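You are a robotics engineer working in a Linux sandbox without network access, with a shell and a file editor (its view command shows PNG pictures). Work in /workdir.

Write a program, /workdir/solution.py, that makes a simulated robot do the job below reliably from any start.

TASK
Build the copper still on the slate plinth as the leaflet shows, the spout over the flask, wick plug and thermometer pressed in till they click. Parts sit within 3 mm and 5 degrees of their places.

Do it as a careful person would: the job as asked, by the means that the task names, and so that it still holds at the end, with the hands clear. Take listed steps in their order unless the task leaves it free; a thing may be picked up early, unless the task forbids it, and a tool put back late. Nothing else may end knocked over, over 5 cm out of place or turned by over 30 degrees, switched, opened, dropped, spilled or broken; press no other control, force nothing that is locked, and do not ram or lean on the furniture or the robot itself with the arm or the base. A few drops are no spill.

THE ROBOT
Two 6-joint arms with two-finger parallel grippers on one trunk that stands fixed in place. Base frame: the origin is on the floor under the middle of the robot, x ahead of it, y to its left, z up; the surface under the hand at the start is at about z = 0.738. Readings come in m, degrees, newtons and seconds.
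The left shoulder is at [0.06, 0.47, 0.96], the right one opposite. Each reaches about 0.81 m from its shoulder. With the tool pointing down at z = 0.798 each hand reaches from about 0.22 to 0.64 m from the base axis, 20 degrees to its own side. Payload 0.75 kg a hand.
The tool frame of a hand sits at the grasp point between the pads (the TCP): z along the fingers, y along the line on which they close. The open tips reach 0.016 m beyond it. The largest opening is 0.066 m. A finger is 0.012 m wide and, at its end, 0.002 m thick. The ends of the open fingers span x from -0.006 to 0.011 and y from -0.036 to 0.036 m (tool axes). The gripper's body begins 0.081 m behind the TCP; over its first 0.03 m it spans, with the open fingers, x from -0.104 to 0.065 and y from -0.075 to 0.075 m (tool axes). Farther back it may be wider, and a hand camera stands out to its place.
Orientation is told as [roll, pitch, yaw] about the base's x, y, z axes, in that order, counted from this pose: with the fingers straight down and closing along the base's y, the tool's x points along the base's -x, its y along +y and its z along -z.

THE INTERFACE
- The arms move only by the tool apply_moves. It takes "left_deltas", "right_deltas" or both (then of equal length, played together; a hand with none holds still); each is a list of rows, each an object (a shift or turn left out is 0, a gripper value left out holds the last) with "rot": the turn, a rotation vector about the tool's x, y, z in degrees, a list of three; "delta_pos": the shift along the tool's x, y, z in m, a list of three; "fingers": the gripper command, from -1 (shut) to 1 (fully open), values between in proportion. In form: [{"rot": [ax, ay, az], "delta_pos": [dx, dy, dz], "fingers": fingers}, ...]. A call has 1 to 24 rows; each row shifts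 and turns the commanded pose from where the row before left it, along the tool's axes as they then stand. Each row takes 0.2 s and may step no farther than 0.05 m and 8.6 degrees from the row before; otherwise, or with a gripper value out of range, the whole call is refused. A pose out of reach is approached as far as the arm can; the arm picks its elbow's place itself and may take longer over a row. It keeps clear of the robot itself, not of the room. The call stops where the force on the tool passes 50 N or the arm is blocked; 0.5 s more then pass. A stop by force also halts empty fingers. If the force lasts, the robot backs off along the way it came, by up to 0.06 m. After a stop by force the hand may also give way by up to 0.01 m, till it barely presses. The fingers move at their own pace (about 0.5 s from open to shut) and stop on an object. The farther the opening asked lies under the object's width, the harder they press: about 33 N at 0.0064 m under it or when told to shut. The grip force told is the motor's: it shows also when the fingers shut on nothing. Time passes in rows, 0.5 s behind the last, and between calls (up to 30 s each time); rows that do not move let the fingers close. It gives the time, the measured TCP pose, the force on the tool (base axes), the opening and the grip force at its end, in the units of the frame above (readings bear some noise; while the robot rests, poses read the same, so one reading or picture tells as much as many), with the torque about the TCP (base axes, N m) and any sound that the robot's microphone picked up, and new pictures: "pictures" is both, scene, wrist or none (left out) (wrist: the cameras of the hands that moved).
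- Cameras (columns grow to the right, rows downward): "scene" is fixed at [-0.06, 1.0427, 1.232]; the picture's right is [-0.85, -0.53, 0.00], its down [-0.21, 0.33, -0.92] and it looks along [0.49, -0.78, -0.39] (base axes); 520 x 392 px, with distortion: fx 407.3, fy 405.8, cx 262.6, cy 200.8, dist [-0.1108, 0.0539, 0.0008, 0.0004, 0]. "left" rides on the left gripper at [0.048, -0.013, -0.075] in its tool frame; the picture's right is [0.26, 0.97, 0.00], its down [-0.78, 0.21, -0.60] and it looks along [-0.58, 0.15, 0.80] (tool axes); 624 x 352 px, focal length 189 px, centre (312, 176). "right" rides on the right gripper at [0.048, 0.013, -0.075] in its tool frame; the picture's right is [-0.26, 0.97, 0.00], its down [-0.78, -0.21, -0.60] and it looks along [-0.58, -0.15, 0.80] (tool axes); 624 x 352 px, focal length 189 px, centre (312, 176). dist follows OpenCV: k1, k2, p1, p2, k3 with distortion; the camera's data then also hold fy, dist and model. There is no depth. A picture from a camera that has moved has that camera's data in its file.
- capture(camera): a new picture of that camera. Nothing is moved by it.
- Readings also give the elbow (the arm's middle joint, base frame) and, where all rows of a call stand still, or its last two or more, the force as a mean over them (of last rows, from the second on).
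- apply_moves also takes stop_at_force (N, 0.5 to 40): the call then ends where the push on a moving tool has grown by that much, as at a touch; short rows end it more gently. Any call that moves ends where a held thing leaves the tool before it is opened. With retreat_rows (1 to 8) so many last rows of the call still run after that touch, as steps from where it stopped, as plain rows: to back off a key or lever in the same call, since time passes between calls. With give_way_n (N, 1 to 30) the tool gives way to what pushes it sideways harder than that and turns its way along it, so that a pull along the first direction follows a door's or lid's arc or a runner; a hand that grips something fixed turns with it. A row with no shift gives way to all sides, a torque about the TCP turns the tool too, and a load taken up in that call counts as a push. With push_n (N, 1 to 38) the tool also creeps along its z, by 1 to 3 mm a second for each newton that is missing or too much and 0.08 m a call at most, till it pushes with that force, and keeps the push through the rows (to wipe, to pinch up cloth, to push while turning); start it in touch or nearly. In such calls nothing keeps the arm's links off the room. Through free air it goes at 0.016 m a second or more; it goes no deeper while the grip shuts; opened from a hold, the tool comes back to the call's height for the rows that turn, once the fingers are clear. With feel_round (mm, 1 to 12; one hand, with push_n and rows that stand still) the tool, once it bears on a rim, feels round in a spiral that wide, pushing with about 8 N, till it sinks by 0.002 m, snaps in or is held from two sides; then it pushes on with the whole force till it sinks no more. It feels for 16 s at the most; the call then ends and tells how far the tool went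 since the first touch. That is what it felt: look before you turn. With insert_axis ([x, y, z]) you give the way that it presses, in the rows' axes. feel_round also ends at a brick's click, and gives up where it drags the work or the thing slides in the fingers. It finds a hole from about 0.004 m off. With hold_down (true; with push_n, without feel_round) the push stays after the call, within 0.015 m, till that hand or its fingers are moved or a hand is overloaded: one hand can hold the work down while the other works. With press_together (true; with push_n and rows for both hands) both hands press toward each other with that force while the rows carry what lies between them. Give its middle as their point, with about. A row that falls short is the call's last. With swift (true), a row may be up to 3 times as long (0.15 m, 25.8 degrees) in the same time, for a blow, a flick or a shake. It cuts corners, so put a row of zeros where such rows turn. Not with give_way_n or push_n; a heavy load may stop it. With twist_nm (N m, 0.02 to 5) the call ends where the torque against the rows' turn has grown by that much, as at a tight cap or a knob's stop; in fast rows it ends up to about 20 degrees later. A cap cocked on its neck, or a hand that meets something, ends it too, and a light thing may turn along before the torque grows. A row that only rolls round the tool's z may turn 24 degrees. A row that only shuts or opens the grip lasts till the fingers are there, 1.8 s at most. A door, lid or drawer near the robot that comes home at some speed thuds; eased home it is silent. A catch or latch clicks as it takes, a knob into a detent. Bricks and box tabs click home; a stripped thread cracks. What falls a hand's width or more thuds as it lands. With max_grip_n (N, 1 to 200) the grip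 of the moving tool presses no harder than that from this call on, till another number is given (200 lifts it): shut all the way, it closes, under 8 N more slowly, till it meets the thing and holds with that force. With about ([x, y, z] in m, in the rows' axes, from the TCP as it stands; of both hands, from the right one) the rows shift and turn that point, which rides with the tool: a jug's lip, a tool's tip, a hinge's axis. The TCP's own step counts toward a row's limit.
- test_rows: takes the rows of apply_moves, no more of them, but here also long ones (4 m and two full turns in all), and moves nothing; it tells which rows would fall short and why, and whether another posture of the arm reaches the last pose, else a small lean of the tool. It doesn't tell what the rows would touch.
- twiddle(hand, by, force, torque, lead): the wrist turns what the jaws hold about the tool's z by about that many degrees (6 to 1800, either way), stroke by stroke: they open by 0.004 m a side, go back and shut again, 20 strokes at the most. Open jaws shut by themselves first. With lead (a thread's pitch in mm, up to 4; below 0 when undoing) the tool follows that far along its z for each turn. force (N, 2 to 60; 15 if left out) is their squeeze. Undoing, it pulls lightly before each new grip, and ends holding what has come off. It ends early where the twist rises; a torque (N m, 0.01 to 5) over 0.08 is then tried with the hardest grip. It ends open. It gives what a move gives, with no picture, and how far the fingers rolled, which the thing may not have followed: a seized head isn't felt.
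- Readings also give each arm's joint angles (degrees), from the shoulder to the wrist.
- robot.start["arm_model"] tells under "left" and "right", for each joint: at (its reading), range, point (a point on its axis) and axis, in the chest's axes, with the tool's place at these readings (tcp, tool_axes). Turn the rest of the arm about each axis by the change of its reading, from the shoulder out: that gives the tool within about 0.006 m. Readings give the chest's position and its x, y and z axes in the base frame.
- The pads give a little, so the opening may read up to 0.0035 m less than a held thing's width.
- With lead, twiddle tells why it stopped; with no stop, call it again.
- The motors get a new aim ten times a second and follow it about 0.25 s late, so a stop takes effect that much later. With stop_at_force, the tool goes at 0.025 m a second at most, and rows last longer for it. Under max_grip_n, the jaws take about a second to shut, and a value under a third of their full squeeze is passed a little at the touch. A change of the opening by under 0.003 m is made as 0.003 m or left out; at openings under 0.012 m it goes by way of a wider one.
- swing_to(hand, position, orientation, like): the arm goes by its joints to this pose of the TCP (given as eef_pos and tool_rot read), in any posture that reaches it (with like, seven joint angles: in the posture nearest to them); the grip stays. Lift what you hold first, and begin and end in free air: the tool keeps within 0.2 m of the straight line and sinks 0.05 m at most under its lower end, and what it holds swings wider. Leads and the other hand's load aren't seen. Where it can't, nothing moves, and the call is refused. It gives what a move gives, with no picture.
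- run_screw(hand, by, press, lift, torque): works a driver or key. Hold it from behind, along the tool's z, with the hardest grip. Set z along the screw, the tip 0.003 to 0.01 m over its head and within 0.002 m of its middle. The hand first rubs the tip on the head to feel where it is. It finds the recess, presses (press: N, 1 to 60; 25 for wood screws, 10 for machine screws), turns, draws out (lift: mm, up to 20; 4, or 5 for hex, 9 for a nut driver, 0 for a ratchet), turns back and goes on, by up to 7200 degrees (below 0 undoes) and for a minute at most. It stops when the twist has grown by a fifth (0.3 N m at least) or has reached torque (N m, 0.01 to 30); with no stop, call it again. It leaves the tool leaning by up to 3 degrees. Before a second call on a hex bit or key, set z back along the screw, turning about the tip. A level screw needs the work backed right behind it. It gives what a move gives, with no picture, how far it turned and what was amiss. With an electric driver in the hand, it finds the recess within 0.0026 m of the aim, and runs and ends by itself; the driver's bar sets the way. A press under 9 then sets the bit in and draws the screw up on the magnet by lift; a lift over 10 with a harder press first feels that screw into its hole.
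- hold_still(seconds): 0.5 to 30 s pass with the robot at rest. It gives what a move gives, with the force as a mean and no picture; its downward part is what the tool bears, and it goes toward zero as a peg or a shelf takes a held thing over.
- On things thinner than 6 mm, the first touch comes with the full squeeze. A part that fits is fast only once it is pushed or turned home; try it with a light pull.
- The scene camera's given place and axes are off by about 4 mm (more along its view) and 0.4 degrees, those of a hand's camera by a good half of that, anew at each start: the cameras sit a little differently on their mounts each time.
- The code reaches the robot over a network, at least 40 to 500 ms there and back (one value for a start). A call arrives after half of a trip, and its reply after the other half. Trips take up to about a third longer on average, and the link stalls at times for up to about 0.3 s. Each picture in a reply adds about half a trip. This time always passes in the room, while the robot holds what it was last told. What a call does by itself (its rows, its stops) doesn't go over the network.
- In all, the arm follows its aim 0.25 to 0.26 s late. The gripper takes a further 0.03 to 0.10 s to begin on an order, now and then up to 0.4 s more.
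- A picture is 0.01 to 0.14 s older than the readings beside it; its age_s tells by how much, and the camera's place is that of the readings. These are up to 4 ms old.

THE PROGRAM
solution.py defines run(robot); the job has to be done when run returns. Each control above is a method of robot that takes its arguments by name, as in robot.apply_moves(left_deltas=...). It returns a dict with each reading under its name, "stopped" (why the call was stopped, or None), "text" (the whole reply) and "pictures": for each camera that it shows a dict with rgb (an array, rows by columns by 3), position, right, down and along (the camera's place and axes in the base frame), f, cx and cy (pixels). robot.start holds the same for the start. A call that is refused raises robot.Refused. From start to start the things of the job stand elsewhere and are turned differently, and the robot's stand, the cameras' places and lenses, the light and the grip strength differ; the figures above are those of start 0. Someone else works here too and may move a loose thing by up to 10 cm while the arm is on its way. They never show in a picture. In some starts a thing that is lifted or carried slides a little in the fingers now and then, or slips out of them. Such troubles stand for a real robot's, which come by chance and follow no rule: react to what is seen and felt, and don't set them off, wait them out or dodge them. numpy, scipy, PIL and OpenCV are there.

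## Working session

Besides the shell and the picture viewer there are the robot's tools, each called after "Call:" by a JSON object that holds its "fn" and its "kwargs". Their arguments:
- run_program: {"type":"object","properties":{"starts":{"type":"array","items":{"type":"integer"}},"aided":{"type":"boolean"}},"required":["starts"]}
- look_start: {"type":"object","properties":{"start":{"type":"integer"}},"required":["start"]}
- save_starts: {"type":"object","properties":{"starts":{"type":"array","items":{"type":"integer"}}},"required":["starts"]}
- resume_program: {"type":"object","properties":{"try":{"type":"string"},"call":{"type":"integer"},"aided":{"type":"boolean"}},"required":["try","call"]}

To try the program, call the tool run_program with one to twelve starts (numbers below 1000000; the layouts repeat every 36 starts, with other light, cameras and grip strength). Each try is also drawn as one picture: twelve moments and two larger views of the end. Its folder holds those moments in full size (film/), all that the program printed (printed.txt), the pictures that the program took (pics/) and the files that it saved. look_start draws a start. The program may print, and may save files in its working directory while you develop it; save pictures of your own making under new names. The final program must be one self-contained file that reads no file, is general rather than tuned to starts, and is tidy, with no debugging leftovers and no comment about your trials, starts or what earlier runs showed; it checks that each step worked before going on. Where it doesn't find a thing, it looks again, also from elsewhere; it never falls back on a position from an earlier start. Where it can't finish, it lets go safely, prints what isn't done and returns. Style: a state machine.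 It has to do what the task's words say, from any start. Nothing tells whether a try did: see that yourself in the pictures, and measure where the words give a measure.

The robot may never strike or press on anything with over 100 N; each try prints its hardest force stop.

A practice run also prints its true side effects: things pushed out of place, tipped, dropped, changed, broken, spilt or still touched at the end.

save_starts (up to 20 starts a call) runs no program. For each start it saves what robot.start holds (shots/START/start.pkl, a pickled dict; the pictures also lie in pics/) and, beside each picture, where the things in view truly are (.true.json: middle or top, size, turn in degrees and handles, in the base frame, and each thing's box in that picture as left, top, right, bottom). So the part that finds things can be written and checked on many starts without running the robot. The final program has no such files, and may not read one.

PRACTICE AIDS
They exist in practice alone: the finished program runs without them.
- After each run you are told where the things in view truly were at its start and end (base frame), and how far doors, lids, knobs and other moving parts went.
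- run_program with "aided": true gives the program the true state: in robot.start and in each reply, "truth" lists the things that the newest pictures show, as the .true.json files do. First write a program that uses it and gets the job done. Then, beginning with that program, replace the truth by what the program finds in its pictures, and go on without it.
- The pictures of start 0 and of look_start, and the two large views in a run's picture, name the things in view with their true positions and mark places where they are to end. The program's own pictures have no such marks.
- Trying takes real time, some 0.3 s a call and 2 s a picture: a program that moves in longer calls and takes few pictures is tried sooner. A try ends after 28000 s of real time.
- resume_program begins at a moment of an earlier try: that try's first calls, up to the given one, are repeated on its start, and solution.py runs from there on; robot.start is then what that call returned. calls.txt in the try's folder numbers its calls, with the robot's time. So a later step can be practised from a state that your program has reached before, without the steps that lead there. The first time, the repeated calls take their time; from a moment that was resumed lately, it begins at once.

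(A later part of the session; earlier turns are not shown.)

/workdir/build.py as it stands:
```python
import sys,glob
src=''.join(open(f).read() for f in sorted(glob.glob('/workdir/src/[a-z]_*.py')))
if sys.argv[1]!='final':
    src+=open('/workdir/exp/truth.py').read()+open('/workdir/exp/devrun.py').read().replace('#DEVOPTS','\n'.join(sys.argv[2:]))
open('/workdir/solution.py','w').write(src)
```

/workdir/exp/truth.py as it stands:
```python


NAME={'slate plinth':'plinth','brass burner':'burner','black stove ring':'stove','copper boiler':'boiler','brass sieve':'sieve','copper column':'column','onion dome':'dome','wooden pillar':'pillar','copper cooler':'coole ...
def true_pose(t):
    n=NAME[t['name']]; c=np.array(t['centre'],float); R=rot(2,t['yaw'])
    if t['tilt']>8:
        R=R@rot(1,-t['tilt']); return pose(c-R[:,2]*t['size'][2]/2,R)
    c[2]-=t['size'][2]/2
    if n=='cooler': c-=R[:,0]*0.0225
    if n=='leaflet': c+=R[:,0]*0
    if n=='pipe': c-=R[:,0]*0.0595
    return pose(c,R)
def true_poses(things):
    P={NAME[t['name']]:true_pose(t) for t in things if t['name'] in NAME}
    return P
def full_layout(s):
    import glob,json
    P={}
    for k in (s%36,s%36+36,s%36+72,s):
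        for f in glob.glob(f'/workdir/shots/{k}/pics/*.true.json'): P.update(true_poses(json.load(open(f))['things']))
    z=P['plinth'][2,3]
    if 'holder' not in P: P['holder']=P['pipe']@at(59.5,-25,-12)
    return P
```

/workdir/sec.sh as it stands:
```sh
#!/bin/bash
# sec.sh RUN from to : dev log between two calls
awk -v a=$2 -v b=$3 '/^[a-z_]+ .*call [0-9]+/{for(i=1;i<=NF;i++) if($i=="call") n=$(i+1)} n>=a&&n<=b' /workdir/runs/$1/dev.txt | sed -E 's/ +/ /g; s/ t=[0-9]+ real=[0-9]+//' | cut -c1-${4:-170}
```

View /workdir/v/o.png

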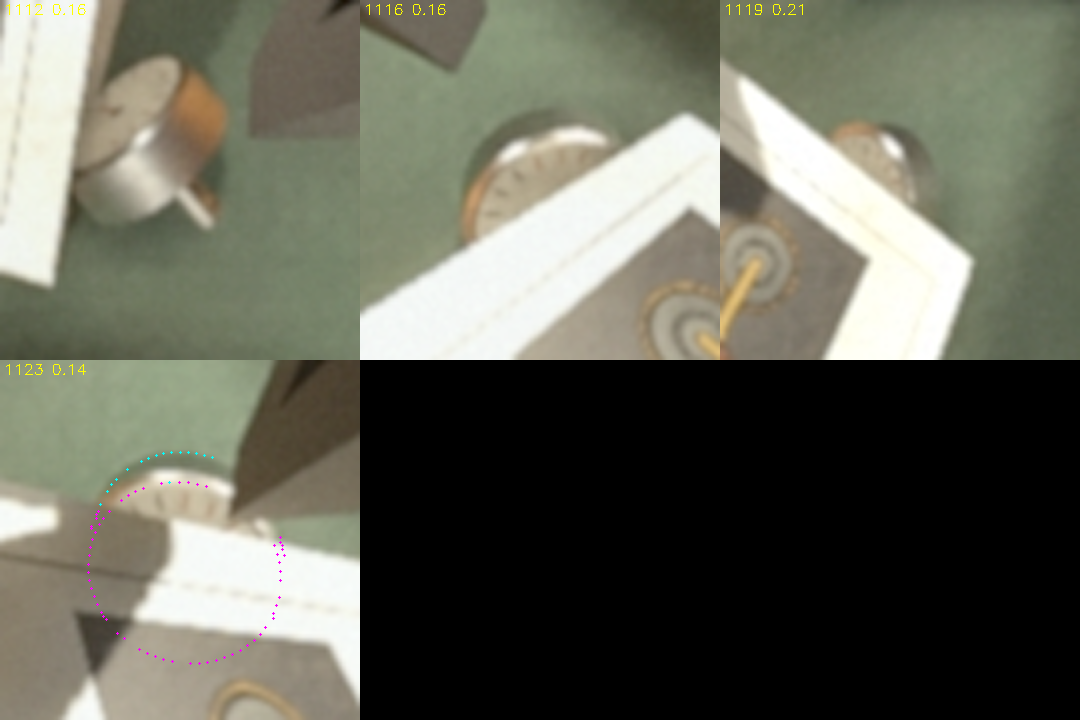

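```bash
cd /workdir && python build.py dev && df -h /workdir | tail -1
```

```text
/dev/vda        252G   24G   58G  29% /
```

Call:
{"fn": "run_program", "kwargs": {"starts": [222,223,224,225,226], "aided": true}}

```text
start 222: the program ran to its end; ended at 1118 s after 628 calls; force stops 0; side effects: none; picture: runs/065_start222/film.png
truly, at the start (base frame, m): slate plinth middle [0.637, 0.095, 0.761], turned -4.0 degrees; brass burner middle [0.362, 0.433, 0.762], turned -60.0 degrees; black stove ring middle [0.351, 0.238, 0.777], turned -129.0 degrees; copper boiler middle [0.534, 0.32, 0.788], turned -14.0 degrees; brass sieve middle [0.318, 0.017, 0.765], turned 101.0 degrees; copper column middle [0.399, 0.126, 0.773], turned 67.0 degrees; onion dome middle [0.326, 0.351, 0.78], turned 104.0 degrees; wooden pillar middle [0.443, -0.188, 0.789], turned 169.0 degrees; copper cooler middle [0.325, -0.193, 0.789], turned -174.0 degrees; cooling coil middle [0.374, -0.362, 0.795], turned 104.0 degrees; receiving flask middle [0.344, -0.276, 0.779], turned -74.0 degrees; swan neck pipe middle [0.663, -0.232, 0.801], turned -74.0 degrees; wick plug middle [0.416, 0.038, 0.757], turned -64.0 degrees; round thermometer middle [0.645, -0.352, 0.761], turned 44.0 degrees; pipe holder middle [0.639, -0.239, 0.781], turned -74.0 degrees; knurled spindle middle [0.411, 0.564, 0.798], turned -86.0 degrees
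truly, at the end (base frame, m): slate plinth middle [0.597, 0.112, 0.761], turned 19.0 degrees; brass burner middle [0.517, 0.084, 0.782], turned -169.0 degrees; black stove ring middle [0.351, 0.238, 0.777], turned -129.0 degrees; copper boiler middle [0.534, 0.32, 0.788], turned -14.0 degrees; brass sieve middle [0.318, 0.017, 0.765], turned 101.0 degrees; copper column middle [0.399, 0.126, 0.773], turned 67.0 degrees; onion dome middle [0.326, 0.351, 0.78], turned 104.0 degrees; wooden pillar middle [0.63, 0.124, 0.809], turned -161.0 degrees; copper cooler middle [0.325, -0.193, 0.789], turned -174.0 degrees; cooling coil middle [0.374, -0.362, 0.795], turned 104.0 degrees; receiving flask middle [0.699, 0.148, 0.799], turned -46.0 degrees; swan neck pipe middle [0.663, -0.232, 0.801], turned -74.0 degrees; wick plug middle [0.798, -0.118, 0.757], turned -43.0 degrees; round thermometer middle [0.645, -0.352, 0.761], turned 44.0 degrees; knurled spindle middle [0.411, 0.564, 0.798], turned -86.0 degrees; black hand wheel middle [0.326, 0.565, 0.764], turned -86.0 degrees
Not in place: wick, stove, boiler, sieve, column, dome, cooler, coil, pipe, thermometer
VERDICT wick 359.5 z-30.5 t90 y-0; stove 225.9 z-19.5 t0 y-0; boiler 236.3 z-69.5 t0 y-0; sieve 209.7 z-130.0 t0 y0; column 124.8 z-139.5 t0 y0; dome 327.8 z-179.5 t0 y0; cooler 422.6 z-94.2 t0 y167; coil 548.8 z-104.2 t0 y0; pipe 289.9 z-177.5 t0 y-93; thermometer 454.8 z-259.5 t0 y0;

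start 223: the program ran to its end; ended at 2000 s after 1121 calls; force stops 0; side effects: none; picture: runs/065_start223/film.png
truly, at the start (base frame, m): slate plinth middle [0.494, 0.022, 0.759], turned 86.0 degrees; brass burner middle [0.342, 0.085, 0.759], turned -8.0 degrees; black stove ring middle [0.636, 0.022, 0.774], turned -132.0 degrees; copper boiler middle [0.593, 0.241, 0.785], turned 78.0 degrees; brass sieve middle [0.386, 0.278, 0.763], turned -62.0 degrees; copper column middle [0.577, 0.359, 0.77], turned -59.0 degrees; onion dome middle [0.345, 0.376, 0.777], turned -41.0 degrees; wooden pillar middle [0.325, -0.017, 0.786], turned 133.0 degrees; copper cooler middle [0.321, -0.421, 0.787], turned -16.0 degrees; cooling coil middle [0.38, -0.26, 0.792], turned 60.0 degrees; receiving flask middle [0.617, -0.466, 0.776], turned 133.0 degrees; swan neck pipe middle [0.507, -0.338, 0.798], turned -94.0 degrees; wick plug middle [0.637, -0.259, 0.755], turned -176.0 degrees; round thermometer middle [0.598, -0.198, 0.759], turned 49.0 degrees; knurled spindle middle [0.508, 0.495, 0.796], turned -96.0 degrees; black hand wheel middle [0.424, 0.511, 0.761], turned -96.0 degrees
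truly, at the end (base frame, m): slate plinth middle [0.494, 0.022, 0.759], turned 86.0 degrees; brass burner middle [0.488, -0.063, 0.779], turned -27.0 degrees; black stove ring middle [0.487, -0.062, 0.794], turned -123.0 degrees; copper boiler middle [0.488, -0.062, 0.855], turned 28.0 degrees; copper column middle [0.488, -0.062, 0.91], turned -150.0 degrees; onion dome middle [0.489, -0.062, 0.957], turned -170.0 degrees; wooden pillar middle [0.497, 0.058, 0.806], turned 151.0 degrees; copper cooler middle [0.498, 0.08, 0.881], turned 84.0 degrees; cooling coil middle [0.495, 0.057, 0.897], turned 146.0 degrees; receiving flask middle [0.502, 0.13, 0.796], turned -149.0 degrees; swan neck pipe middle [0.492, -0.003, 0.976], turned 87.0 degrees; round thermometer middle [0.698, -0.193, 0.759], turned 95.0 degrees; black hand wheel middle [0.424, 0.511, 0.761], turned -96.0 degrees; knurled spindle middle [0.508, 0.495, 0.796], turned -96.0 degrees; black thumb nut middle [0.432, 0.589, 0.762], turned -96.0 degrees; peg board middle [0.471, 0.575, 0.771], turned -96.0 degrees
truly, parts that move: light switch rocker turns from -7 (shut) to 7 (open) degrees: 7 at the start, 7 to 7 on the way, 7 at the end
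Not in place: thermometer
VERDICT cooler 1.1 z-0.2 t0 y-2; thermometer 247.0 z-232.5 t180 y0;

start 224: the program ran to its end; ended at 1720 s after 978 calls; force stops 0; side effects: none; picture: runs/065_start224/film.png
truly, at the start (base frame, m): slate plinth middle [0.463, -0.055, 0.748], turned -93.0 degrees; brass burner middle [0.312, 0.079, 0.748], turned 63.0 degrees; black stove ring middle [0.532, 0.367, 0.763], turned -143.0 degrees; copper boiler middle [0.321, 0.32, 0.774], turned -173.0 degrees; brass sieve middle [0.406, 0.254, 0.752], turned -97.0 degrees; copper column middle [0.567, 0.165, 0.759], turned 3.0 degrees; onion dome middle [0.475, 0.237, 0.766], turned 179.0 degrees; wooden pillar middle [0.296, -0.007, 0.775], turned -81.0 degrees; copper cooler middle [0.3, -0.458, 0.776], turned 55.0 degrees; cooling coil middle [0.368, -0.281, 0.781], turned -151.0 degrees; receiving flask middle [0.73, -0.3, 0.765], turned 57.0 degrees; swan neck pipe middle [0.508, -0.403, 0.787], turned -93.0 degrees; wick plug middle [0.588, -0.127, 0.744], turned 92.0 degrees; round thermometer middle [0.332, -0.129, 0.748], turned 119.0 degrees; knurled spindle middle [0.435, 0.459, 0.785], turned -92.0 degrees; black hand wheel middle [0.35, 0.469, 0.75], turned -92.0 degrees
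truly, at the end (base frame, m): slate plinth middle [0.463, -0.055, 0.748], turned -93.0 degrees; brass burner middle [0.467, 0.029, 0.768], turned 75.0 degrees; black stove ring middle [0.466, 0.03, 0.783], turned -178.0 degrees; copper boiler middle [0.466, 0.03, 0.844], turned 87.0 degrees; copper column middle [0.467, 0.03, 0.899], turned -14.0 degrees; onion dome middle [0.467, 0.03, 0.946], turned 166.0 degrees; wooden pillar middle [0.461, -0.091, 0.795], turned -100.0 degrees; copper cooler middle [0.459, -0.113, 0.87], turned -93.0 degrees; cooling coil middle [0.459, -0.09, 0.887], turned -151.0 degrees; receiving flask middle [0.458, -0.164, 0.785], turned 124.0 degrees; swan neck pipe middle [0.463, -0.029, 0.965], turned -94.0 degrees; round thermometer middle [0.467, 0.03, 1.007], turned 138.0 degrees; knurled spindle middle [0.435, 0.459, 0.785], turned -92.0 degrees; black hand wheel middle [0.35, 0.469, 0.75], turned -92.0 degrees; black thumb nut middle [0.354, 0.547, 0.751], turned -92.0 degrees; brass spacer middle [0.438, 0.534, 0.765], turned -92.0 degrees
The still is built.
VERDICT coil 2.2 z0.8 t0 y-0;

start 225: the program ran to its end; ended at 1643 s after 960 calls; force stops 0; side effects: none; picture: runs/065_start225/film.png
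truly, at the start (base frame, m): slate plinth middle [0.593, -0.145, 0.754], turned -47.0 degrees; brass burner middle [0.405, 0.312, 0.755], turned -95.0 degrees; black stove ring middle [0.552, 0.12, 0.77], turned -118.0 degrees; copper boiler middle [0.557, 0.266, 0.781], turned 14.0 degrees; brass sieve middle [0.387, -0.078, 0.758], turned 178.0 degrees; copper column middle [0.413, 0.137, 0.766], turned -119.0 degrees; onion dome middle [0.338, 0.038, 0.773], turned 25.0 degrees; wooden pillar middle [0.358, -0.375, 0.782], turned 145.0 degrees; copper cooler middle [0.336, -0.465, 0.782], turned -4.0 degrees; cooling coil middle [0.311, -0.214, 0.788], turned -50.0 degrees; receiving flask middle [0.377, -0.301, 0.772], turned -94.0 degrees; swan neck pipe middle [0.538, -0.406, 0.793], turned -96.0 degrees; wick plug middle [0.601, -0.362, 0.75], turned 154.0 degrees; round thermometer middle [0.582, -0.426, 0.754], turned -163.0 degrees; pipe holder middle [0.513, -0.404, 0.774], turned -96.0 degrees; knurled spindle middle [0.502, 0.418, 0.791], turned -96.0 degrees
truly, at the end (base frame, m): slate plinth middle [0.593, -0.145, 0.754], turned -47.0 degrees; brass burner middle [0.534, -0.083, 0.775], turned -153.0 degrees; black stove ring middle [0.535, -0.083, 0.79], turned -165.0 degrees; copper boiler middle [0.535, -0.083, 0.851], turned -75.0 degrees; copper column middle [0.535, -0.082, 0.906], turned -150.0 degrees; onion dome middle [0.535, -0.082, 0.953], turned 5.0 degrees; wooden pillar middle [0.617, -0.171, 0.802], turned 100.0 degrees; copper cooler middle [0.632, -0.187, 0.876], turned -47.0 degrees; cooling coil middle [0.615, -0.17, 0.893], turned 29.0 degrees; receiving flask middle [0.666, -0.223, 0.792], turned -15.0 degrees; swan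 neck pipe middle [0.576, -0.125, 0.971], turned -48.0 degrees; wick plug middle [0.534, -0.083, 0.794], turned -118.0 degrees; round thermometer middle [0.536, -0.081, 1.013], turned -112.0 degrees; black hand wheel middle [0.418, 0.433, 0.757], turned -96.0 degrees; black thumb nut middle [0.425, 0.511, 0.758], turned -96.0 degrees; knurled spindle middle [0.502, 0.418, 0.791], turned -96.0 degrees
The still is built.
VERDICT pipe 2.4 z-0.5 t0 y-1;

start 226: the program ran to its end; ended at 1597 s after 1056 calls; force stops 0; side effects: none; picture: runs/065_start226/film.png
truly, at the start (base frame, m): slate plinth middle [0.461, 0.116, 0.759], turned -178.0 degrees; brass burner middle [0.275, 0.292, 0.759], turned 98.0 degrees; black stove ring middle [0.257, 0.482, 0.774], turned -137.0 degrees; copper boiler middle [0.431, 0.45, 0.785], turned -89.0 degrees; brass sieve middle [0.43, 0.359, 0.763], turned 179.0 degrees; copper column middle [0.414, 0.262, 0.77], turned 107.0 degrees; onion dome middle [0.238, 0.381, 0.777], turned -64.0 degrees; wooden pillar middle [0.223, 0.159, 0.786], turned -28.0 degrees; copper cooler middle [0.39, -0.117, 0.787], turned 9.0 degrees; cooling coil middle [0.554, -0.013, 0.792], turned 4.0 degrees; receiving flask middle [0.379, -0.266, 0.776], turned 154.0 degrees; swan neck pipe middle [0.624, -0.167, 0.798], turned -70.0 degrees; wick plug middle [0.289, -0.064, 0.755], turned 32.0 degrees; round thermometer middle [0.488, -0.022, 0.759], turned 63.0 degrees; knurled spindle middle [0.335, 0.62, 0.796], turned -85.0 degrees; leaflet middle [0.637, 0.507, 0.878], turned -83.0 degrees
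truly, at the end (base frame, m): slate plinth middle [0.461, 0.116, 0.759], turned -178.0 degrees; brass burner middle [0.547, 0.12, 0.779], turned -175.0 degrees; black stove ring middle [0.547, 0.119, 0.794], turned 99.0 degrees; copper boiler middle [0.547, 0.119, 0.855], turned -121.0 degrees; copper column middle [0.547, 0.12, 0.91], turned -140.0 degrees; onion dome middle [0.547, 0.12, 0.957], turned 25.0 degrees; wooden pillar middle [0.426, 0.114, 0.806], turned -10.0 degrees; copper cooler middle [0.404, 0.113, 0.881], turned -176.0 degrees; cooling coil middle [0.428, 0.114, 0.898], turned -3.0 degrees; receiving flask middle [0.353, 0.111, 0.796], turned 103.0 degrees; swan neck pipe middle [0.489, 0.118, 0.976], turned -177.0 degrees; round thermometer middle [0.548, 0.12, 1.018], turned 84.0 degrees; knurled spindle middle [0.335, 0.62, 0.796], turned -85.0 degrees; black hand wheel middle [0.25, 0.62, 0.761], turned -85.0 degrees; brass spacer middle [0.329, 0.695, 0.776], turned -85.0 degrees; black thumb nut middle [0.243, 0.698, 0.762], turned -85.0 degrees
truly, parts that move: light switch rocker turns from -7 (shut) to 7 (open) degrees: 7 at the start, 7 to 7 on the way, 7 at the end
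The still is built.
VERDICT cooler 0.5 z-0.2 t0 y2; coil 2.1 z0.8 t0 y0; pipe 3.3 z-0.5 t0 y1; thermometer 2.3 z-0.5 t0 y-0;
```

```bash
cd /workdir && ./ds.sh $(ls runs | grep ^065)
```

```text
== 065_start222
surv@8 no-siev no-ther no-wick insp@52 | plin@59L>tc2 | plin@87L>tc4 | plin@117L>tc6 | burn@146Lc2 | flas@193R>tc5 | flas@227Lc3 <TROUBLE 232 approach the flask is not where it was> surv@233 no-siev stray flask [-3. -0.7 6. ] 1 | flas@278Lc3 retr@317 | pill@343R>tc4 | pill@374Lc2 | wick@425Lc6 t90 s359.0z-31 p359.5 e0.9 <TROUBLE 470 check the wick has not stayed where it was put> surv@474 no-siev stray wick [-1.6 -1.3 -2.4] 1 no-wick insp@520 insp@526 <TROUBLE 535 choose no grip takes the wick to its place> surv@535 <TROUBLE 581 choose no grip takes the wick to its place> surv@581 <TROUBLE 625 choose no grip takes the wick to its place> <Not in place: wick, stove, boiler, sieve, column, dome, cooler, coil, > <VERDICT wick 359.5 z-30.5 t90 y-0; stove 225.9 z-19.5 t0 y-0; boiler 236.3 z-69.5 t0 y-0; sieve 209.7 z-130.0 t0 y0; column 124.8 z-139.5 t0 y0; dome 327.8 z-179.5 t0 y0;>
== 065_start223
surv@8 stray pipe [-2.1 1.3 3.7] 0 no-ther no-wick insp@52 | burn@59Rc2 | flas@115R>tc3 | flas@144Lc1 | pill@201Lc1 | wick@253R>tc8 | wick@287Lc5 <TROUBLE 291 approach the wick is not where it was> surv@292 no-ther ?wick insp@336 push@342 <TROUBLE 345 push_home the wick is not where it was> surv@346 no-wick insp@393 insp@400 | wick@407Lc5 t1 s0.0z8 p0.2 e0.7 push@450 snap479 stray wick [-2.5 0.9 1. ] 6 push@486 stray wick [-1.5 1.1 -1. ] 6 push@507 stray wick [-2.2 0.9 0.5] 7 | stov@529Lc6 | boil@586Lc3 | siev@638Lc3 t0 s1.4 p2.7 e2.1 | colu@686Lc3 | dome@738Lc3 | cool@792Rc5 retr@832 | coil@865Rc3 | pipe@929Rc5 <TROUBLE 990 choose no grip takes the thermometer to its place>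 surv@990 <TROUBLE 1034 choose no grip takes the thermometer to its place> surv@1034 <TROUBLE 1076 choose no grip takes the thermometer to its place> surv@1076 <TROUBLE 1118 choose no grip takes the thermometer to its place> <Not in place: thermometer> <VERDICT cooler 1.1 z-0.2 t0 y-2; thermometer 247.0 z-232.5 t180 y0;>
== 065_start224
surv@8 no-flas no-wick insp@52 insp@58 | burn@67Lc1 | flas@130Rc3 | pill@188Rc1 | wick@243Rc6 <TROUBLE 248 approach the wick is not where it was> surv@249 stray wick [-1.9 1.5 -2.6] 3 no-wick insp@296 insp@303 | wick@314Rc6 stray wick [-0.2 -1.5 -0.4] 6 t4 s1.0z5 p1.1 e0.5 push@358 snap373 | stov@382Lc2 | boil@437Lc2 | siev@484Lc2 | colu@539Lc1 t0 s0.0 p1.8 e2.0 | dome@596Lc2 | cool@646Rc4 | coil@698Rc1 <TROUBLE 705 approach the coil is not where it was> surv@706 stray coil [ 8.2 -1.4 14.9] 6 | coil@753Rc1 retr@793 | pipe@826Rc5 | ther@890Lc2 t1 s1.1z5 p0.5 e0.8 push@942 snap967 <The still is built.> <VERDICT coil 2.2 z0.8 t0 y-0;>
== 065_start225
surv@8 no-flas no-wick insp@52 insp@61 | burn@68L>tc3 | burn@97Rc1 | flas@154Rc2 | pill@203Rc2 <TROUBLE 212 approach the pillar is not where it was> surv@213 | pill@258Rc2 | wick@299Rc7 t3 s1.4z5 p0.8 e1.1 push@350 snap367 | stov@378L>tc6 | stov@409Rc3 | boil@472Lc4 | siev@529Rc2 t0 s1.0 p2.4 e0.4 | colu@580Rc4 | dome@642Rc2 | cool@690Rc4 | coil@743Rc2 t0 s1.7 p2.0 e0.1 | pipe@810Rc3 | ther@870Rc2 t1 s0.8z6 p2.1 e3.0 push@929 snap949 t0 s0.3 p2.1 e2.7 <The still is built.> <VERDICT pipe 2.4 z-0.5 t0 y-1;>
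== 065_start226
surv@8 no-pill no-wick insp@52 | burn@61Lc2 retr@114 | flas@135Rc2 | pill@186Lc1 | wick@243R>tc8 | wick@276Lc5 t3 s1.0z6 p0.1 e0.2 push@319 snap343 | stov@352Lc3 | boil@411Lc2 | siev@473Lc2 | colu@532Lc2 | dome@596Lc2 | cool@659Rc5 | coil@717Lc2 | pipe@785R>hc12 <TROUBLE 799 lift the right arm fell short (stopped in row 6 (right han> surv@803 | pipe@851R>hc12 | pipe@908Rc8 t0 s1.2 p2.6 e2.5 | ther@970Lc2 t3 s0.6z6 p3.2 e2.9 push@1024 snap1044 t0 s1.2 p2.3 e2.5 <The still is built.> <VERDICT cooler 0.5 z-0.2 t0 y2; coil 2.1 z0.8 t0 y0; pipe 3.3 z-0.5 t0 y1; thermometer 2.3 z-0.5 t0 y-0;>
```

```bash
cd /workdir && ./sec.sh 065_start222 425 473 330
```

```text
choose pillar call 425
approach wick call 425 left onto=burner risk=0 cost=6.0 q=[ -45. 44. 83. -21. 37. -148.]
 travel r 1 -> [ -1. -45. 125. 1. 70. -1.] off [-0.6 -0.3 0.2 1.3 -0.3 -1.2]
 travel l 2 -> [ -45. 40. 83. -19. 41. -150.] off [-0.1 -0.1 -0.4 0.1 -0.2 0.4]
 look 432 l 0.2s burn(0.72,230,1) wick(0.48,96,1) wick(0.18,69,3) | err vs plin [-0.6 -0.3 -0. ] tilt 90.1/[90]
poise wick call 432
 look 434 l 0.1s wick(0.39,114,2) wick(0.15,107,6) burn(0.9,41,3) | err vs plin [-0.7 -0.5 0. ] tilt 90.1/[90]
 settle 1x [-0.4 -0.2 1.1] [ 0.2 0.2 -0.4]
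 look 436 l 0.2s burn(0.79,81,3) wick(0.47,110,1) wick(0.26,85,3) | err vs plin [-0.8 -0.6 0.1] tilt 90.1/[90]
grasp wick call 436
 settle 1x [ 0. 0.3 -0.6] [0.3 0.1 0. ]
lift wick call 439
 look 441 l 0.2s burn(0.72,252,2) wick(0.49,83,3) wick(0.51,82,1) | err vs plin [ 15. -20.5 0.5] tilt 90.6/[91]
carry wick call 441
 travel l 2 -> [ -57. 47. 86. 92. 56. -129.] off [-0.1 -0.3 0.3 -0.1 0.1 -0.2]
 look 444 l 0.2s burn(0.66,185,3) wick(0.45,84,2) wick(0.47,81,1) | err vs burn [ 0.9 -0.9 -0.2] tilt 0.9/[0]
align wick call 444
 travel r 1 -> [ 37. 50. 49. 35. 60. -81.] off [ 1. -0.3 0.6 -0.5 -0.6 0.3]
 look 447 r 0.1s burn(0.67,141,0) | err vs burn [ 0.8 -0.7 0.7] tilt 0.9/[0]
 settle 1x [-0.3 0.1 0.5] [ 0. -0.1 -0.2]
 look 450 l 0.2s burn(0.52,220,2) wick(0.48,92,1) wick(0.5,83,0) | err vs burn [ 0.8 -0.1 -0.4] tilt 0.4/[1]
 look 451 r 0.2s burn(0.66,126,0) | err vs burn [ 0.8 -0.1 -0.4] tilt 0.4/[1]
insert wick call 451
 look 454 l 0.3s burn(0.52,204,3) wick(0.48,90,0) wick(0.48,82,0) | err vs burn [ 1. -0.7 -0.1] tilt 0.3/[1]
 look 455 r 0.2s burn(0.68,96,0) | err vs burn [ 1. -0.7 -0.1] tilt 0.3/[1]
 settle 3x [-0.3 0.3 -0.5] [ 0. 0. -0.1]
 sink 463 True 1.0,-1.3,12.5(F-2.7) 0.7,-1.1,10.2(o-0.01 F1.2) 0.7,-0.2,8.2(o0.00 F3.0) 0.5,-0.5,7.4(o0.16 F4.3) 0.4,-0.6,6.7(o0.32 F5.3) 0.6,-0.8,6.4(o0.49 F6.8)
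press wick call 463
 look 464 l 0.3s burn(0.5,184,3) wick(0.55,63,1) wick(0.65,54,1) | err vs burn [ 1. -0.2 0.6] tilt 1.5/[2]
 look 465 r 0.2s burn(0.72,71,0) | err vs burn [ 1.1 -0.2 0.6] tilt 1.5/[2]
release wick call 465
check wick call 468
 look 469 l 0.2s wick(0.14,128,1) burn(0.71,95,1) | err vs burn [-282.4 202.8 34.9] tilt 0.1/[90]
 look 470 r 0.1s burn(0.71,105,0) wick(0.18,65,1) | err vs burn [-290.4 210.8 34.9] tilt 0.1/[90]
 true seat wick [90] [ 206. -294. -31.] pl [ 206.3 -294.4 -30.5] est [-0.5 -0.7 4.3]
TROUBLE 470 check the wick has not stayed where it was put
recover wick call 470
```

```bash
cd /workdir && cat ck.py; cat src/f_arm.py
```

```text
from ov import *
import types
class U(pickle.Unpickler):
    def find_class(s,m,n): return globals()[n] if n in('Job','World','Arm','Thing','Step','Leg','Ground','Body','Shape','Lathe','Block') else super().find_class(m,n)
def ck(run,n,name='*'):
    f=sorted(glob.glob(f'/workdir/runs/{run}/ck/ck_{n}_{name}.pkl'))[0]; J,name,truth,g=U(open(f,'rb')).load()
    for k,t in J.world.things.items(): t.shape=SHAPES[k]; t.found=getattr(t,"found",t.known)
    for a in J.world.arms: a.shunned=getattr(a,"shunned",[]); a.adrift=getattr(a,"adrift",False); a.rounding=getattr(a,"rounding",np.eye(4))
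    J.world.ground=g and U(open(os.path.join(os.path.dirname(f),os.path.basename(g)),'rb')).load(); J.truth=truth
    return J
ST={s.name:s for s in STEPS}
def gmap(W):
    G=W.ground; im=np.dstack([G.room*0,np.minimum(G.room*4000,120),G.height*850]).astype(np.uint8)
    for b in W.bodies():
        c=np.round((apply(b.T,b.shape.points)-G.origin)/CELL).astype(int); im[c[:,0],c[:,1]]=255,200,200
    return im[::-1,::-1].copy()
if __name__=='__main__':
    mont([label(gmap(ck(*a.split(':')).world),a) for a in sys.argv[1:]],3,'v/o.png',1.4)


# ---------------------------------------------------------------- the arms

SHOULDER = {"left": np.array([0.06, 0.47, 0.96]), "right": np.array([0.06, -0.47, 0.96])}
UPPER_ARM, FOREARM, HAND = np.array([0.06, 0.0, 0.3]), 0.3, 0.1998
Q_LOW = np.array([-125.0, -70.0, 20.0, -167.0, -97.0, -167.0])
Q_HIGH = np.array([125.0, 68.5, 168.0, 167.0, 118.0, 167.0])
SHOULDER_END, ELBOW_END = 69.9, 15.5
REST = np.array([0.0, -45.0, 125.0, 0.0, 70.0, 0.0])
STIFFNESS = np.array([4.0, 6.0, 5.0, 1.3, 1.5, 1.0])        # N m per degree
JERK = np.array([0.08, 0.15, 0.18, 0.18, 0.18, 0.1])        # degrees by which a short joint move lands off
SHARED_LEAD = np.array([0.5, 0.0, 0.4, 0.8, 0.6, 0.6])      # how far a joint's leads for both ways change together
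WIDEST = 0.066
STATES = 2 * 15 + 6 * (len(SHAPES) + 3)

# One finger in the tool frame, with y counted outward from its pad.
FINGER_TIP = np.array([(-1, 0, 16), (8.2, 0, 16), (-1, 3, 16), (8.2, 3.5, 16)]) * MM
FINGER_HEEL = np.array([(-25.4, 6.5, -53), (18.9, 5, -34.5), (-25.4, 25, -53), (18.9, 23.7, -34.5)]) * MM
FINGER_ROOT = np.array([(x, y, z) for y in (6, 26) for x, z in
                        ((19, -34), (25.8, -44), (25.5, -53), (18.3, -75), (-18.3, -75), (-24, -53))]) * MM
FINGER_POINTS = np.vstack([FINGER_TIP + s * (FINGER_HEEL - FINGER_TIP) for s in (0, .08, .18, .3, .45, .7, 1)]
                          + [FINGER_ROOT])
# Balls (x, y, z, radius) that fill the right hand's body; the left hand is its mirror image.
HAND_BALLS = np.array([(-80, 0, -115, 33), (-45, 0, -105, 22), (54, 14, -84, 14), (35, 14, -85, 8),
                       *[(0, y, -97, 30) for y in (-44, -15, 15, 44)],
                       (0, 0, -135, 36), (0, 0, -170, 34), (0, 0, -200, 36)]) * MM


def both_fingers(points, opening):
    return [(points + [0, opening / 2, 0]) * [1, side, 1] for side in (1, -1)]


def links(q):
    """Elbow, wrist and tool pose as seen from the shoulder, and the joints' axes (q in degrees, any leading shape)."""
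    waist = rot(2, q[..., 0])
    fore = waist @ rot(1, q[..., 1] + q[..., 2])
    rolled = fore @ rot(2, q[..., 3])
    R = rolled @ rot(1, q[..., 4]) @ rot(2, q[..., 5])
    elbow = waist @ rot(1, q[..., 1]) @ UPPER_ARM
    wrist = elbow + FOREARM * fore[..., 2]
    T = np.zeros(q.shape[:-1] + (4, 4))
    T[..., :3, :3], T[..., :3, 3], T[..., 3, 3] = R, wrist + HAND * R[..., 2], 1.0
    axes = np.stack([waist[..., 2], waist[..., 1], waist[..., 1], fore[..., 2], rolled[..., 1], R[..., 2]], -2)
    return elbow, wrist, T, axes


def forward(shoulder, q):
    T = links(q)[2]
    T[..., :3, 3] += shoulder
    return T


def lever(q):
    """How far the wrist stands out from the shoulder."""
    return np.linalg.norm(links(q)[1][..., :2], axis=-1)


def joint_jacobian(shoulder, q, point):
    """Shift of a point on the tool and turn of the tool, per degree of each joint."""
    elbow, wrist, _, axes = links(q)
    levers = point - shoulder - np.array([0 * elbow] * 2 + [elbow] + [wrist] * 3)
    return np.vstack([np.cross(axes, levers).T, axes.T]) * math.radians(1)


def inverse(shoulder, T):
    """Joint angles for tool poses, for both ways of the wrist (axis -2); nan where out of reach."""
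    R = T[..., :3, :3]
    w = T[..., :3, 3] - HAND * R[..., 2] - shoulder
    d, upper = np.linalg.norm(w, axis=-1), np.linalg.norm(UPPER_ARM)
    waist = np.degrees(np.arctan2(w[..., 1], w[..., 0]))
    lean = np.arctan2(np.hypot(w[..., 0], w[..., 1]), w[..., 2])
    with np.errstate(invalid="ignore"):
        lift = lean - np.arccos((upper ** 2 + d * d - FOREARM ** 2) / (2 * upper * d))
        fore = np.degrees(lean + np.arccos((FOREARM ** 2 + d * d - upper ** 2) / (2 * FOREARM * d)))
    lift = np.degrees(lift - math.atan2(UPPER_ARM[0], UPPER_ARM[2]))
    M = np.swapaxes(rot(2, waist) @ rot(1, fore), -1, -2) @ R
    first = np.degrees(np.arctan2(M[..., 1, 2], M[..., 0, 2]))
    bend = np.degrees(np.arccos(np.clip(M[..., 2, 2], -1, 1)))
    last = np.degrees(np.arctan2(M[..., 2, 1], -M[..., 2, 0]))
    return np.stack([np.stack([waist, lift, fore - lift, wrap(first + flip), side * bend, wrap(last + flip)], -1)
                     for side, flip in ((1, 0), (-1, 180))], -2)


def shortfall(reply):
    """Why a move has not got to its end, if it hasn't."""
    return reply["stopped"] or ("out of reach" if "out of reach" in reply["text"] else None)


class Trouble(Exception):
    """A step did not work."""


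class Arm:
    """One arm. Its joints truly stand some degrees off their readings; they are soft and stick,
    so the command has to lead them. Angles and poses given to it are true ones."""

    def __init__(self, robot, hand, index):
        self.robot, self.hand, self.index = robot, hand, slice(index, index + 15)
        self.errors = np.zeros(15)      # joint offsets, their part that goes with the posture, the shoulder's shift
        self.lead = np.array([[0.2, 0.0, 0.6, 0.4, 0.4, 0.4], [-0.2, -1.5, -0.6, -0.4, -0.4, -0.4]])
        self.way, self.snapped = np.zeros(6), False
        self.adrift = True              # the commanded pose is not known
        self.rounding = np.eye(4)       # by what the rounded rows have left the commanded pose off the aim
        self.shunned = []               # postures in which it fell short
        self.trail = []                 # the places that were passed when it last sank
        self.balls = HAND_BALLS * [1, -1 if hand == "left" else 1, 1, 1]
        self.read(robot.start)
        self.aim = self.came_from = self.settled_at = self.q
        self.camera = self.hue = self.load = None
        self.held = 0.0                 # the opening at which the load was gripped

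    # What the arm's readings and estimated errors give.

    def read(self, reply):
        """Takes in the readings; the joint angles are sharpened by the finer reading of the TCP."""
        hand, side = self.hand, -1 if self.hand == "left" else 1
        self.opening = reply[hand + "_grip_width"]
        self.snapped |= any(sound in str(reply.get("heard")) for sound in ("snap", "click"))
        self.wrench = np.r_[reply[hand + "_ft_force"], reply[hand + "_moment"]]
        q = np.array(reply[hand + "_joint angles"])[[0, 1, 3, 4, 5, 6]] * [side, 1, 1, side, 1, side]
        R = Rotation.from_euler("xyz", reply[hand + "_tool_rot"], degrees=True).as_matrix() * [-1, 1, -1]
        T = forward(SHOULDER[hand], q)
        weight = np.repeat([1 / (0.05 * MM), 1 / math.radians(0.05)], 3)
        J = joint_jacobian(SHOULDER[hand], q, T[:3, 3]) * weight[:, None]
        miss = np.r_[reply[hand + "_eef_pos"] - T[:3, 3], rotvec(R @ T[:3, :3].T)] * weight
        self.q = q + np.linalg.solve(J.T @ J + np.eye(6) / 0.05 ** 2, J.T @ miss)
        self.correct(0.0)

    def correct(self, change):
        self.errors += change
        self.bias = self.errors[:6] + self.errors[6:12]
        self.shoulder = SHOULDER[self.hand] + self.errors[12:]
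        self.angles = self.q + self.bias
        self.T = forward(self.shoulder, self.angles)

    def holds(self):
        return self.load is not None and self.opening > self.held - 5 * MM

    def jacobian(self, pivot):
        J, joints = np.zeros((6, STATES)), joint_jacobian(self.shoulder, self.angles, pivot)
        J[:, self.index] = np.hstack([joints, joints, np.eye(6, 3)])
        return J

    def solve(self, T):
        """Joint angles for tool poses, for both ways of the wrist; nan where they are out of range."""
        q = inverse(self.shoulder, T)
        return np.where(((q - self.bias > Q_LOW) & (q - self.bias < Q_HIGH)).all(-1, keepdims=True), q, np.nan)

    def solve_near(self, T, near):
        """Joint angles for tool poses with the wrist bent the way it is in near."""
        return self.solve(T)[..., int(near[4] < 0), :]

    def body_balls(self, q):
        """Middles and radii of the balls that fill the hand and the arm."""
        elbow, wrist, T, _ = links(q)
        hand = self.balls[:, :3] @ np.swapaxes(T[..., :3, :3], -1, -2) + T[..., None, :3, 3]
        s = np.linspace(0, 0.86, 7)[:, None]
        arm = [elbow[..., None, :] + s * (wrist - elbow)[..., None, :], (0.4 + 0.6 * s[::2]) * elbow[..., None, :]]
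        return np.concatenate([hand] + arm, -2) + self.shoulder, np.r_[self.balls[:, 3], np.full(11, 0.04)]

    def fingers(self):
        """The convex pieces of both fingers, in the base frame."""
        return [apply(self.T, finger) for piece in (np.vstack([FINGER_TIP, FINGER_HEEL]), FINGER_ROOT)
                for finger in both_fingers(piece, self.opening)]

    # Moving.

    def send(self, rows, **options):
        reply = self.robot.apply_moves(**{self.hand + "_deltas": rows}, **options)
        self.read(reply)
        if shortfall(reply):
            self.aim, self.adrift = self.q, True
        return reply

    def command(self, aims, pace=1.0):
        """Sends the commanded joint angles through the aims. The shoulder lifts the stretched arm slowly, or it would stall."""
        if self.adrift:
            with suppress(Trouble):
                self.swing(self.angles)
        rows, q0, told = [], self.aim, links(self.aim)[2] @ self.rounding
        for q1 in np.clip(aims, [-174, -100, ELBOW_END, -174, -104, -174], [174, SHOULDER_END, 177, 174, 125, 174]):
            rough, levers = links(np.linspace(q0, q1, 12))[2], lever(np.linspace(q0, q1, 12))
            length = np.linalg.norm(np.diff(rough[:, :3, 3], axis=0), axis=1).max()
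            angle = max(np.linalg.norm(rotvec(a[:3, :3].T @ b[:3, :3])) for a, b in zip(rough, rough[1:]))
            moving = max(length / 0.045, math.degrees(angle) / 8, np.abs(q1 - q0).max() / 11 / 9, 1e-4) / pace
            lifting = (q0 - q1)[1] / 11 / (0.7 + 8 * ramp(levers[:-1], 0.53, 0.38))
            along = np.r_[0, np.cumsum(np.maximum(moving, lifting))]
            qs = q0 + np.outer(np.interp(np.linspace(0, along[-1], math.ceil(along[-1]) + 1), along, np.arange(12) / 11), q1 - q0)
            for q, T in zip(qs[1:], links(qs[1:])[2]):
                step = inv(told) @ T
                shift, turning = step[:3, 3].round(4), np.degrees(rotvec(step)).round(2)
                told = told @ pose(shift, turn(np.radians(turning)))
                rows.append((q, inv(T) @ told, {"delta_pos": shift.tolist(), "rot": turning.tolist()}))
            q0 = q1
        for i in range(0, len(rows), 24):
            batch = rows[i:i + 24]
            self.aim, self.rounding, _ = batch[-1]
            reason = shortfall(self.send([row for _, _, row in batch]))
            if reason:
                self.give_up(reason)

    def give_up(self, reason):
        self.aim, self.adrift = self.q, True
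        if "left the tool" not in reason:
            self.shunned.append(self.angles)
        raise Trouble(f"the {self.hand} arm fell short ({reason})")

    def swing(self, angles):
        """Goes to the angles by the robot's own joint move, which also passes a straight wrist."""
        q, side = angles - self.bias, -1 if self.hand == "left" else 1
        T = forward(SHOULDER[self.hand], q)
        turned = Rotation.from_matrix(T[:3, :3] * [-1, 1, -1]).as_euler("xyz", degrees=True)
        like = np.insert(q * [side, 1, 1, side, 1, side], 2, 0.0)
        try:
            self.read(self.robot.swing_to(hand=self.hand, position=T[:3, 3].tolist(), orientation=turned.tolist(),
                                          like=like.tolist()))
        except self.robot.Refused as refusal:
            raise Trouble(f"the {self.hand} arm could not swing ({refusal})")
        self.aim, self.rounding, self.way, self.adrift = q, np.eye(4), np.zeros(6), False

    def follow(self, path, pace=1.0, learn=True):
        """Moves the joints through the path of angles. Each command leads its joint by what that needs;
        the command of a joint that is to stay rests midway between its two leads."""
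        aims, way = [], None
        q = self.came_from = self.q
        for target in np.array(path) - self.bias:
            before, way = way, np.sign(target - q) * (np.abs(target - q) > 0.4 * JERK)
            lead = np.where(way == 0, self.lead.mean(0), np.where(way > 0, *self.lead))
            if before is None or (way != before).any():
                aims.append(q + lead)
            q = np.where(way == 0, q, target)
            aims.append(q + lead)
        self.command(aims, pace)
        self.way = way
        if learn:
            self.learn()

    def learn(self):
        """Notes by how much the joints trail their command after a move through free air."""
        for j, (lead, moved) in enumerate(zip(np.clip(self.aim - self.q, -3.5, 3.5), self.q - self.came_from)):
            way = self.way[j] or np.sign(moved) * (abs(moved) > JERK[j])
            k = int(way < 0)
            change = lead - self.lead[k, j]
            if way and abs(moved) > 0.06:
                self.lead[k, j] += change * (0.8 if abs(moved) > 3 else 0.5)
                self.lead[1 - k, j] += change * SHARED_LEAD[j] * (0.8 if abs(moved) > 3 else 0.2)
            elif change * way > 0:
                self.lead[k, j] += 0.7 * change
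        self.lead = -np.sort(-self.lead, axis=0)

    def travel(self, route):
        for q in route:
            bends = self.q[4], q[4] - self.bias[4]
            if min(bends) > 4 or max(bends) < -4:
                self.follow([q])
                if self.angles[1] > q[1] + 2.5:
                    self.follow([q], pace=0.1)
            else:
                for piece in np.linspace(self.angles, q, 2 + int(np.abs(q - self.angles).max() / 60))[1:]:
                    self.swing(piece)
            if np.linalg.norm(links(self.angles)[1] - links(q)[1]) > 0.04:
                self.give_up("it does not follow")
            self.adrift |= np.abs(np.delete(self.aim - self.q, 1)).max() > 5

    def reach(self, goal, near):
        """The joint angles, not far from near, that come closest to a pose within their ranges and with a bent wrist."""
        low, high = Q_LOW - [0, 0, 3.5, 4, 4, 4], Q_HIGH + [0, 0.5, 4, 4, 4, 4]
        (low if near[4] > self.bias[4] else high)[4] = math.copysign(5.0, near[4] - self.bias[4])

        def misfit(q):
            T = forward(self.shoulder, q + self.bias)
            return np.r_[(T - goal)[:3, 3] / MM, np.degrees(rotvec(T @ inv(goal))) * [1, 1, 0.4], (q + self.bias - near) / 80]

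        found = least_squares(misfit, np.clip(near - self.bias, low, high), bounds=(low, high), ftol=1e-4)
        if np.abs(found.fun).max() > 6:
            raise Trouble(f"the {self.hand} arm does not reach")
        return found.x + self.bias

    def line(self, goal, pace=0.5, learn=True):
        """Takes the tool straight to a pose nearby."""
        start, path = self.T, [self.angles]
        length = np.linalg.norm(self.miss(goal, start[:3, 3]) * [1, 1, 1, 0.1, 0.1, 0.1])
        for share in np.linspace(0, 1, 2 + int(length / 0.012))[1:]:
            path.append(self.reach(blend(start, goal, share), path[-1]))
        self.follow(path[1:], pace, learn)

    def miss(self, goal, point):
        """The step that would take the tool to the goal, told at a point that rides with the tool."""
        carried = goal @ inv(self.T)
        return np.r_[apply(carried, point) - point, rotvec(carried)]

    def settle(self, goal, point, across, upright=1.5, lean=0.8, slope=(0, 0), tries=12, learn=True):
        """Corrects the pose by the fewest joints that do it, till a point (in the tool frame) is in its place.

        The tolerances are in mm and degrees; across counts from a line of that slope through the place."""
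        weight = np.diag(1 / np.array([across * MM] * 2 + [upright * MM] + [math.radians(lean)] * 3))
        weight[:2, 2] = -weight[0, 0] * np.array(slope)
        for attempt in range(tries):
            miss = weight @ self.miss(goal, apply(self.T, point))
            if max(math.hypot(*miss[:2]), abs(miss[2]), np.linalg.norm(miss[3:])) < 1 + attempt / tries:
                break
            J = weight @ joint_jacobian(self.shoulder, self.angles, apply(self.T, point))
            choices = []
            for mask in range(1, 64):
                A = J * [mask >> j & 1 for j in range(6)]
                dq = np.linalg.solve(A.T @ A + np.eye(6) * 0.05, A.T @ miss)
                if (np.abs(dq) > 0.4 * JERK).any():
                    choices.append((np.sum((miss - A @ dq) ** 2) + 0.6 * np.sum((A * JERK) ** 2) + 0.05 * dq @ dq, mask, dq))
            if choices:
                self.follow([self.angles + min(choices)[2]], learn=learn)

    def slope(self, point):
        """How far aside a point (in the tool frame) goes for each unit that the shoulder alone lifts it."""
        way = joint_jacobian(self.shoulder, self.angles, apply(self.T, point))[:3, 1]
        return way[:2] / way[2]

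    def bearing(self):
        """The upward force on the tool, as the shoulder's motor tells it."""
        way = joint_jacobian(self.shoulder, self.angles, self.T[:3, 3])[:, 1]
        return way @ self.wrench / way[2]

    def sink(self, point, drop):
        """Lowers a point (in the tool frame) by the shoulder alone. True if it bears on something before that."""
        low, aim, forces = apply(self.T, point)[2] - drop, self.q + self.lead.mean(0), []
        over, self.trail = 0.0, [apply(self.T, point)]
        while self.trail[-1][2] > low:
            if over > 1.0 or over > 0.45 and forces[-1] > min(forces) + 2.0:
                return True
            aim[1] = self.q[1] + self.lead[0, 1] + max(over, -0.1) + 0.26
            self.command([aim.copy()], pace=0.2)
            over = aim[1] - self.q[1] - self.lead[0, 1]
            forces.append(self.bearing())
            self.trail.append(apply(self.T, point))
        return False

    def push(self, force, point, anchor):
        """Presses down harder by so many newtons at a point, and steers the tool back over the anchor pose.

        The waist is left alone: it would stick under the load and then jump."""
        J = joint_jacobian(self.shoulder, self.angles, point)
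        miss = self.miss(anchor, point) * [1, 1, 0, 1, 1, 1]
        weighted = J * np.repeat([1, 0.15], 3)[:, None]
        back = np.linalg.solve(weighted.T @ weighted + 2e-7 * np.eye(6), weighted.T @ (miss * np.repeat([1, 0.15], 3)))
        self.command([self.aim - force * J[2] / math.radians(1) / STIFFNESS + np.r_[0, 0.7 * back[1:]]], pace=0.4)

    def relax(self):
        """Takes the push off."""
        self.command([self.q + self.lead.mean(0)], pace=0.3)

    def grip(self, opening):
        self.send([{"fingers": float(np.clip(2 * opening / WIDEST - 1, -1, 1))}])
```

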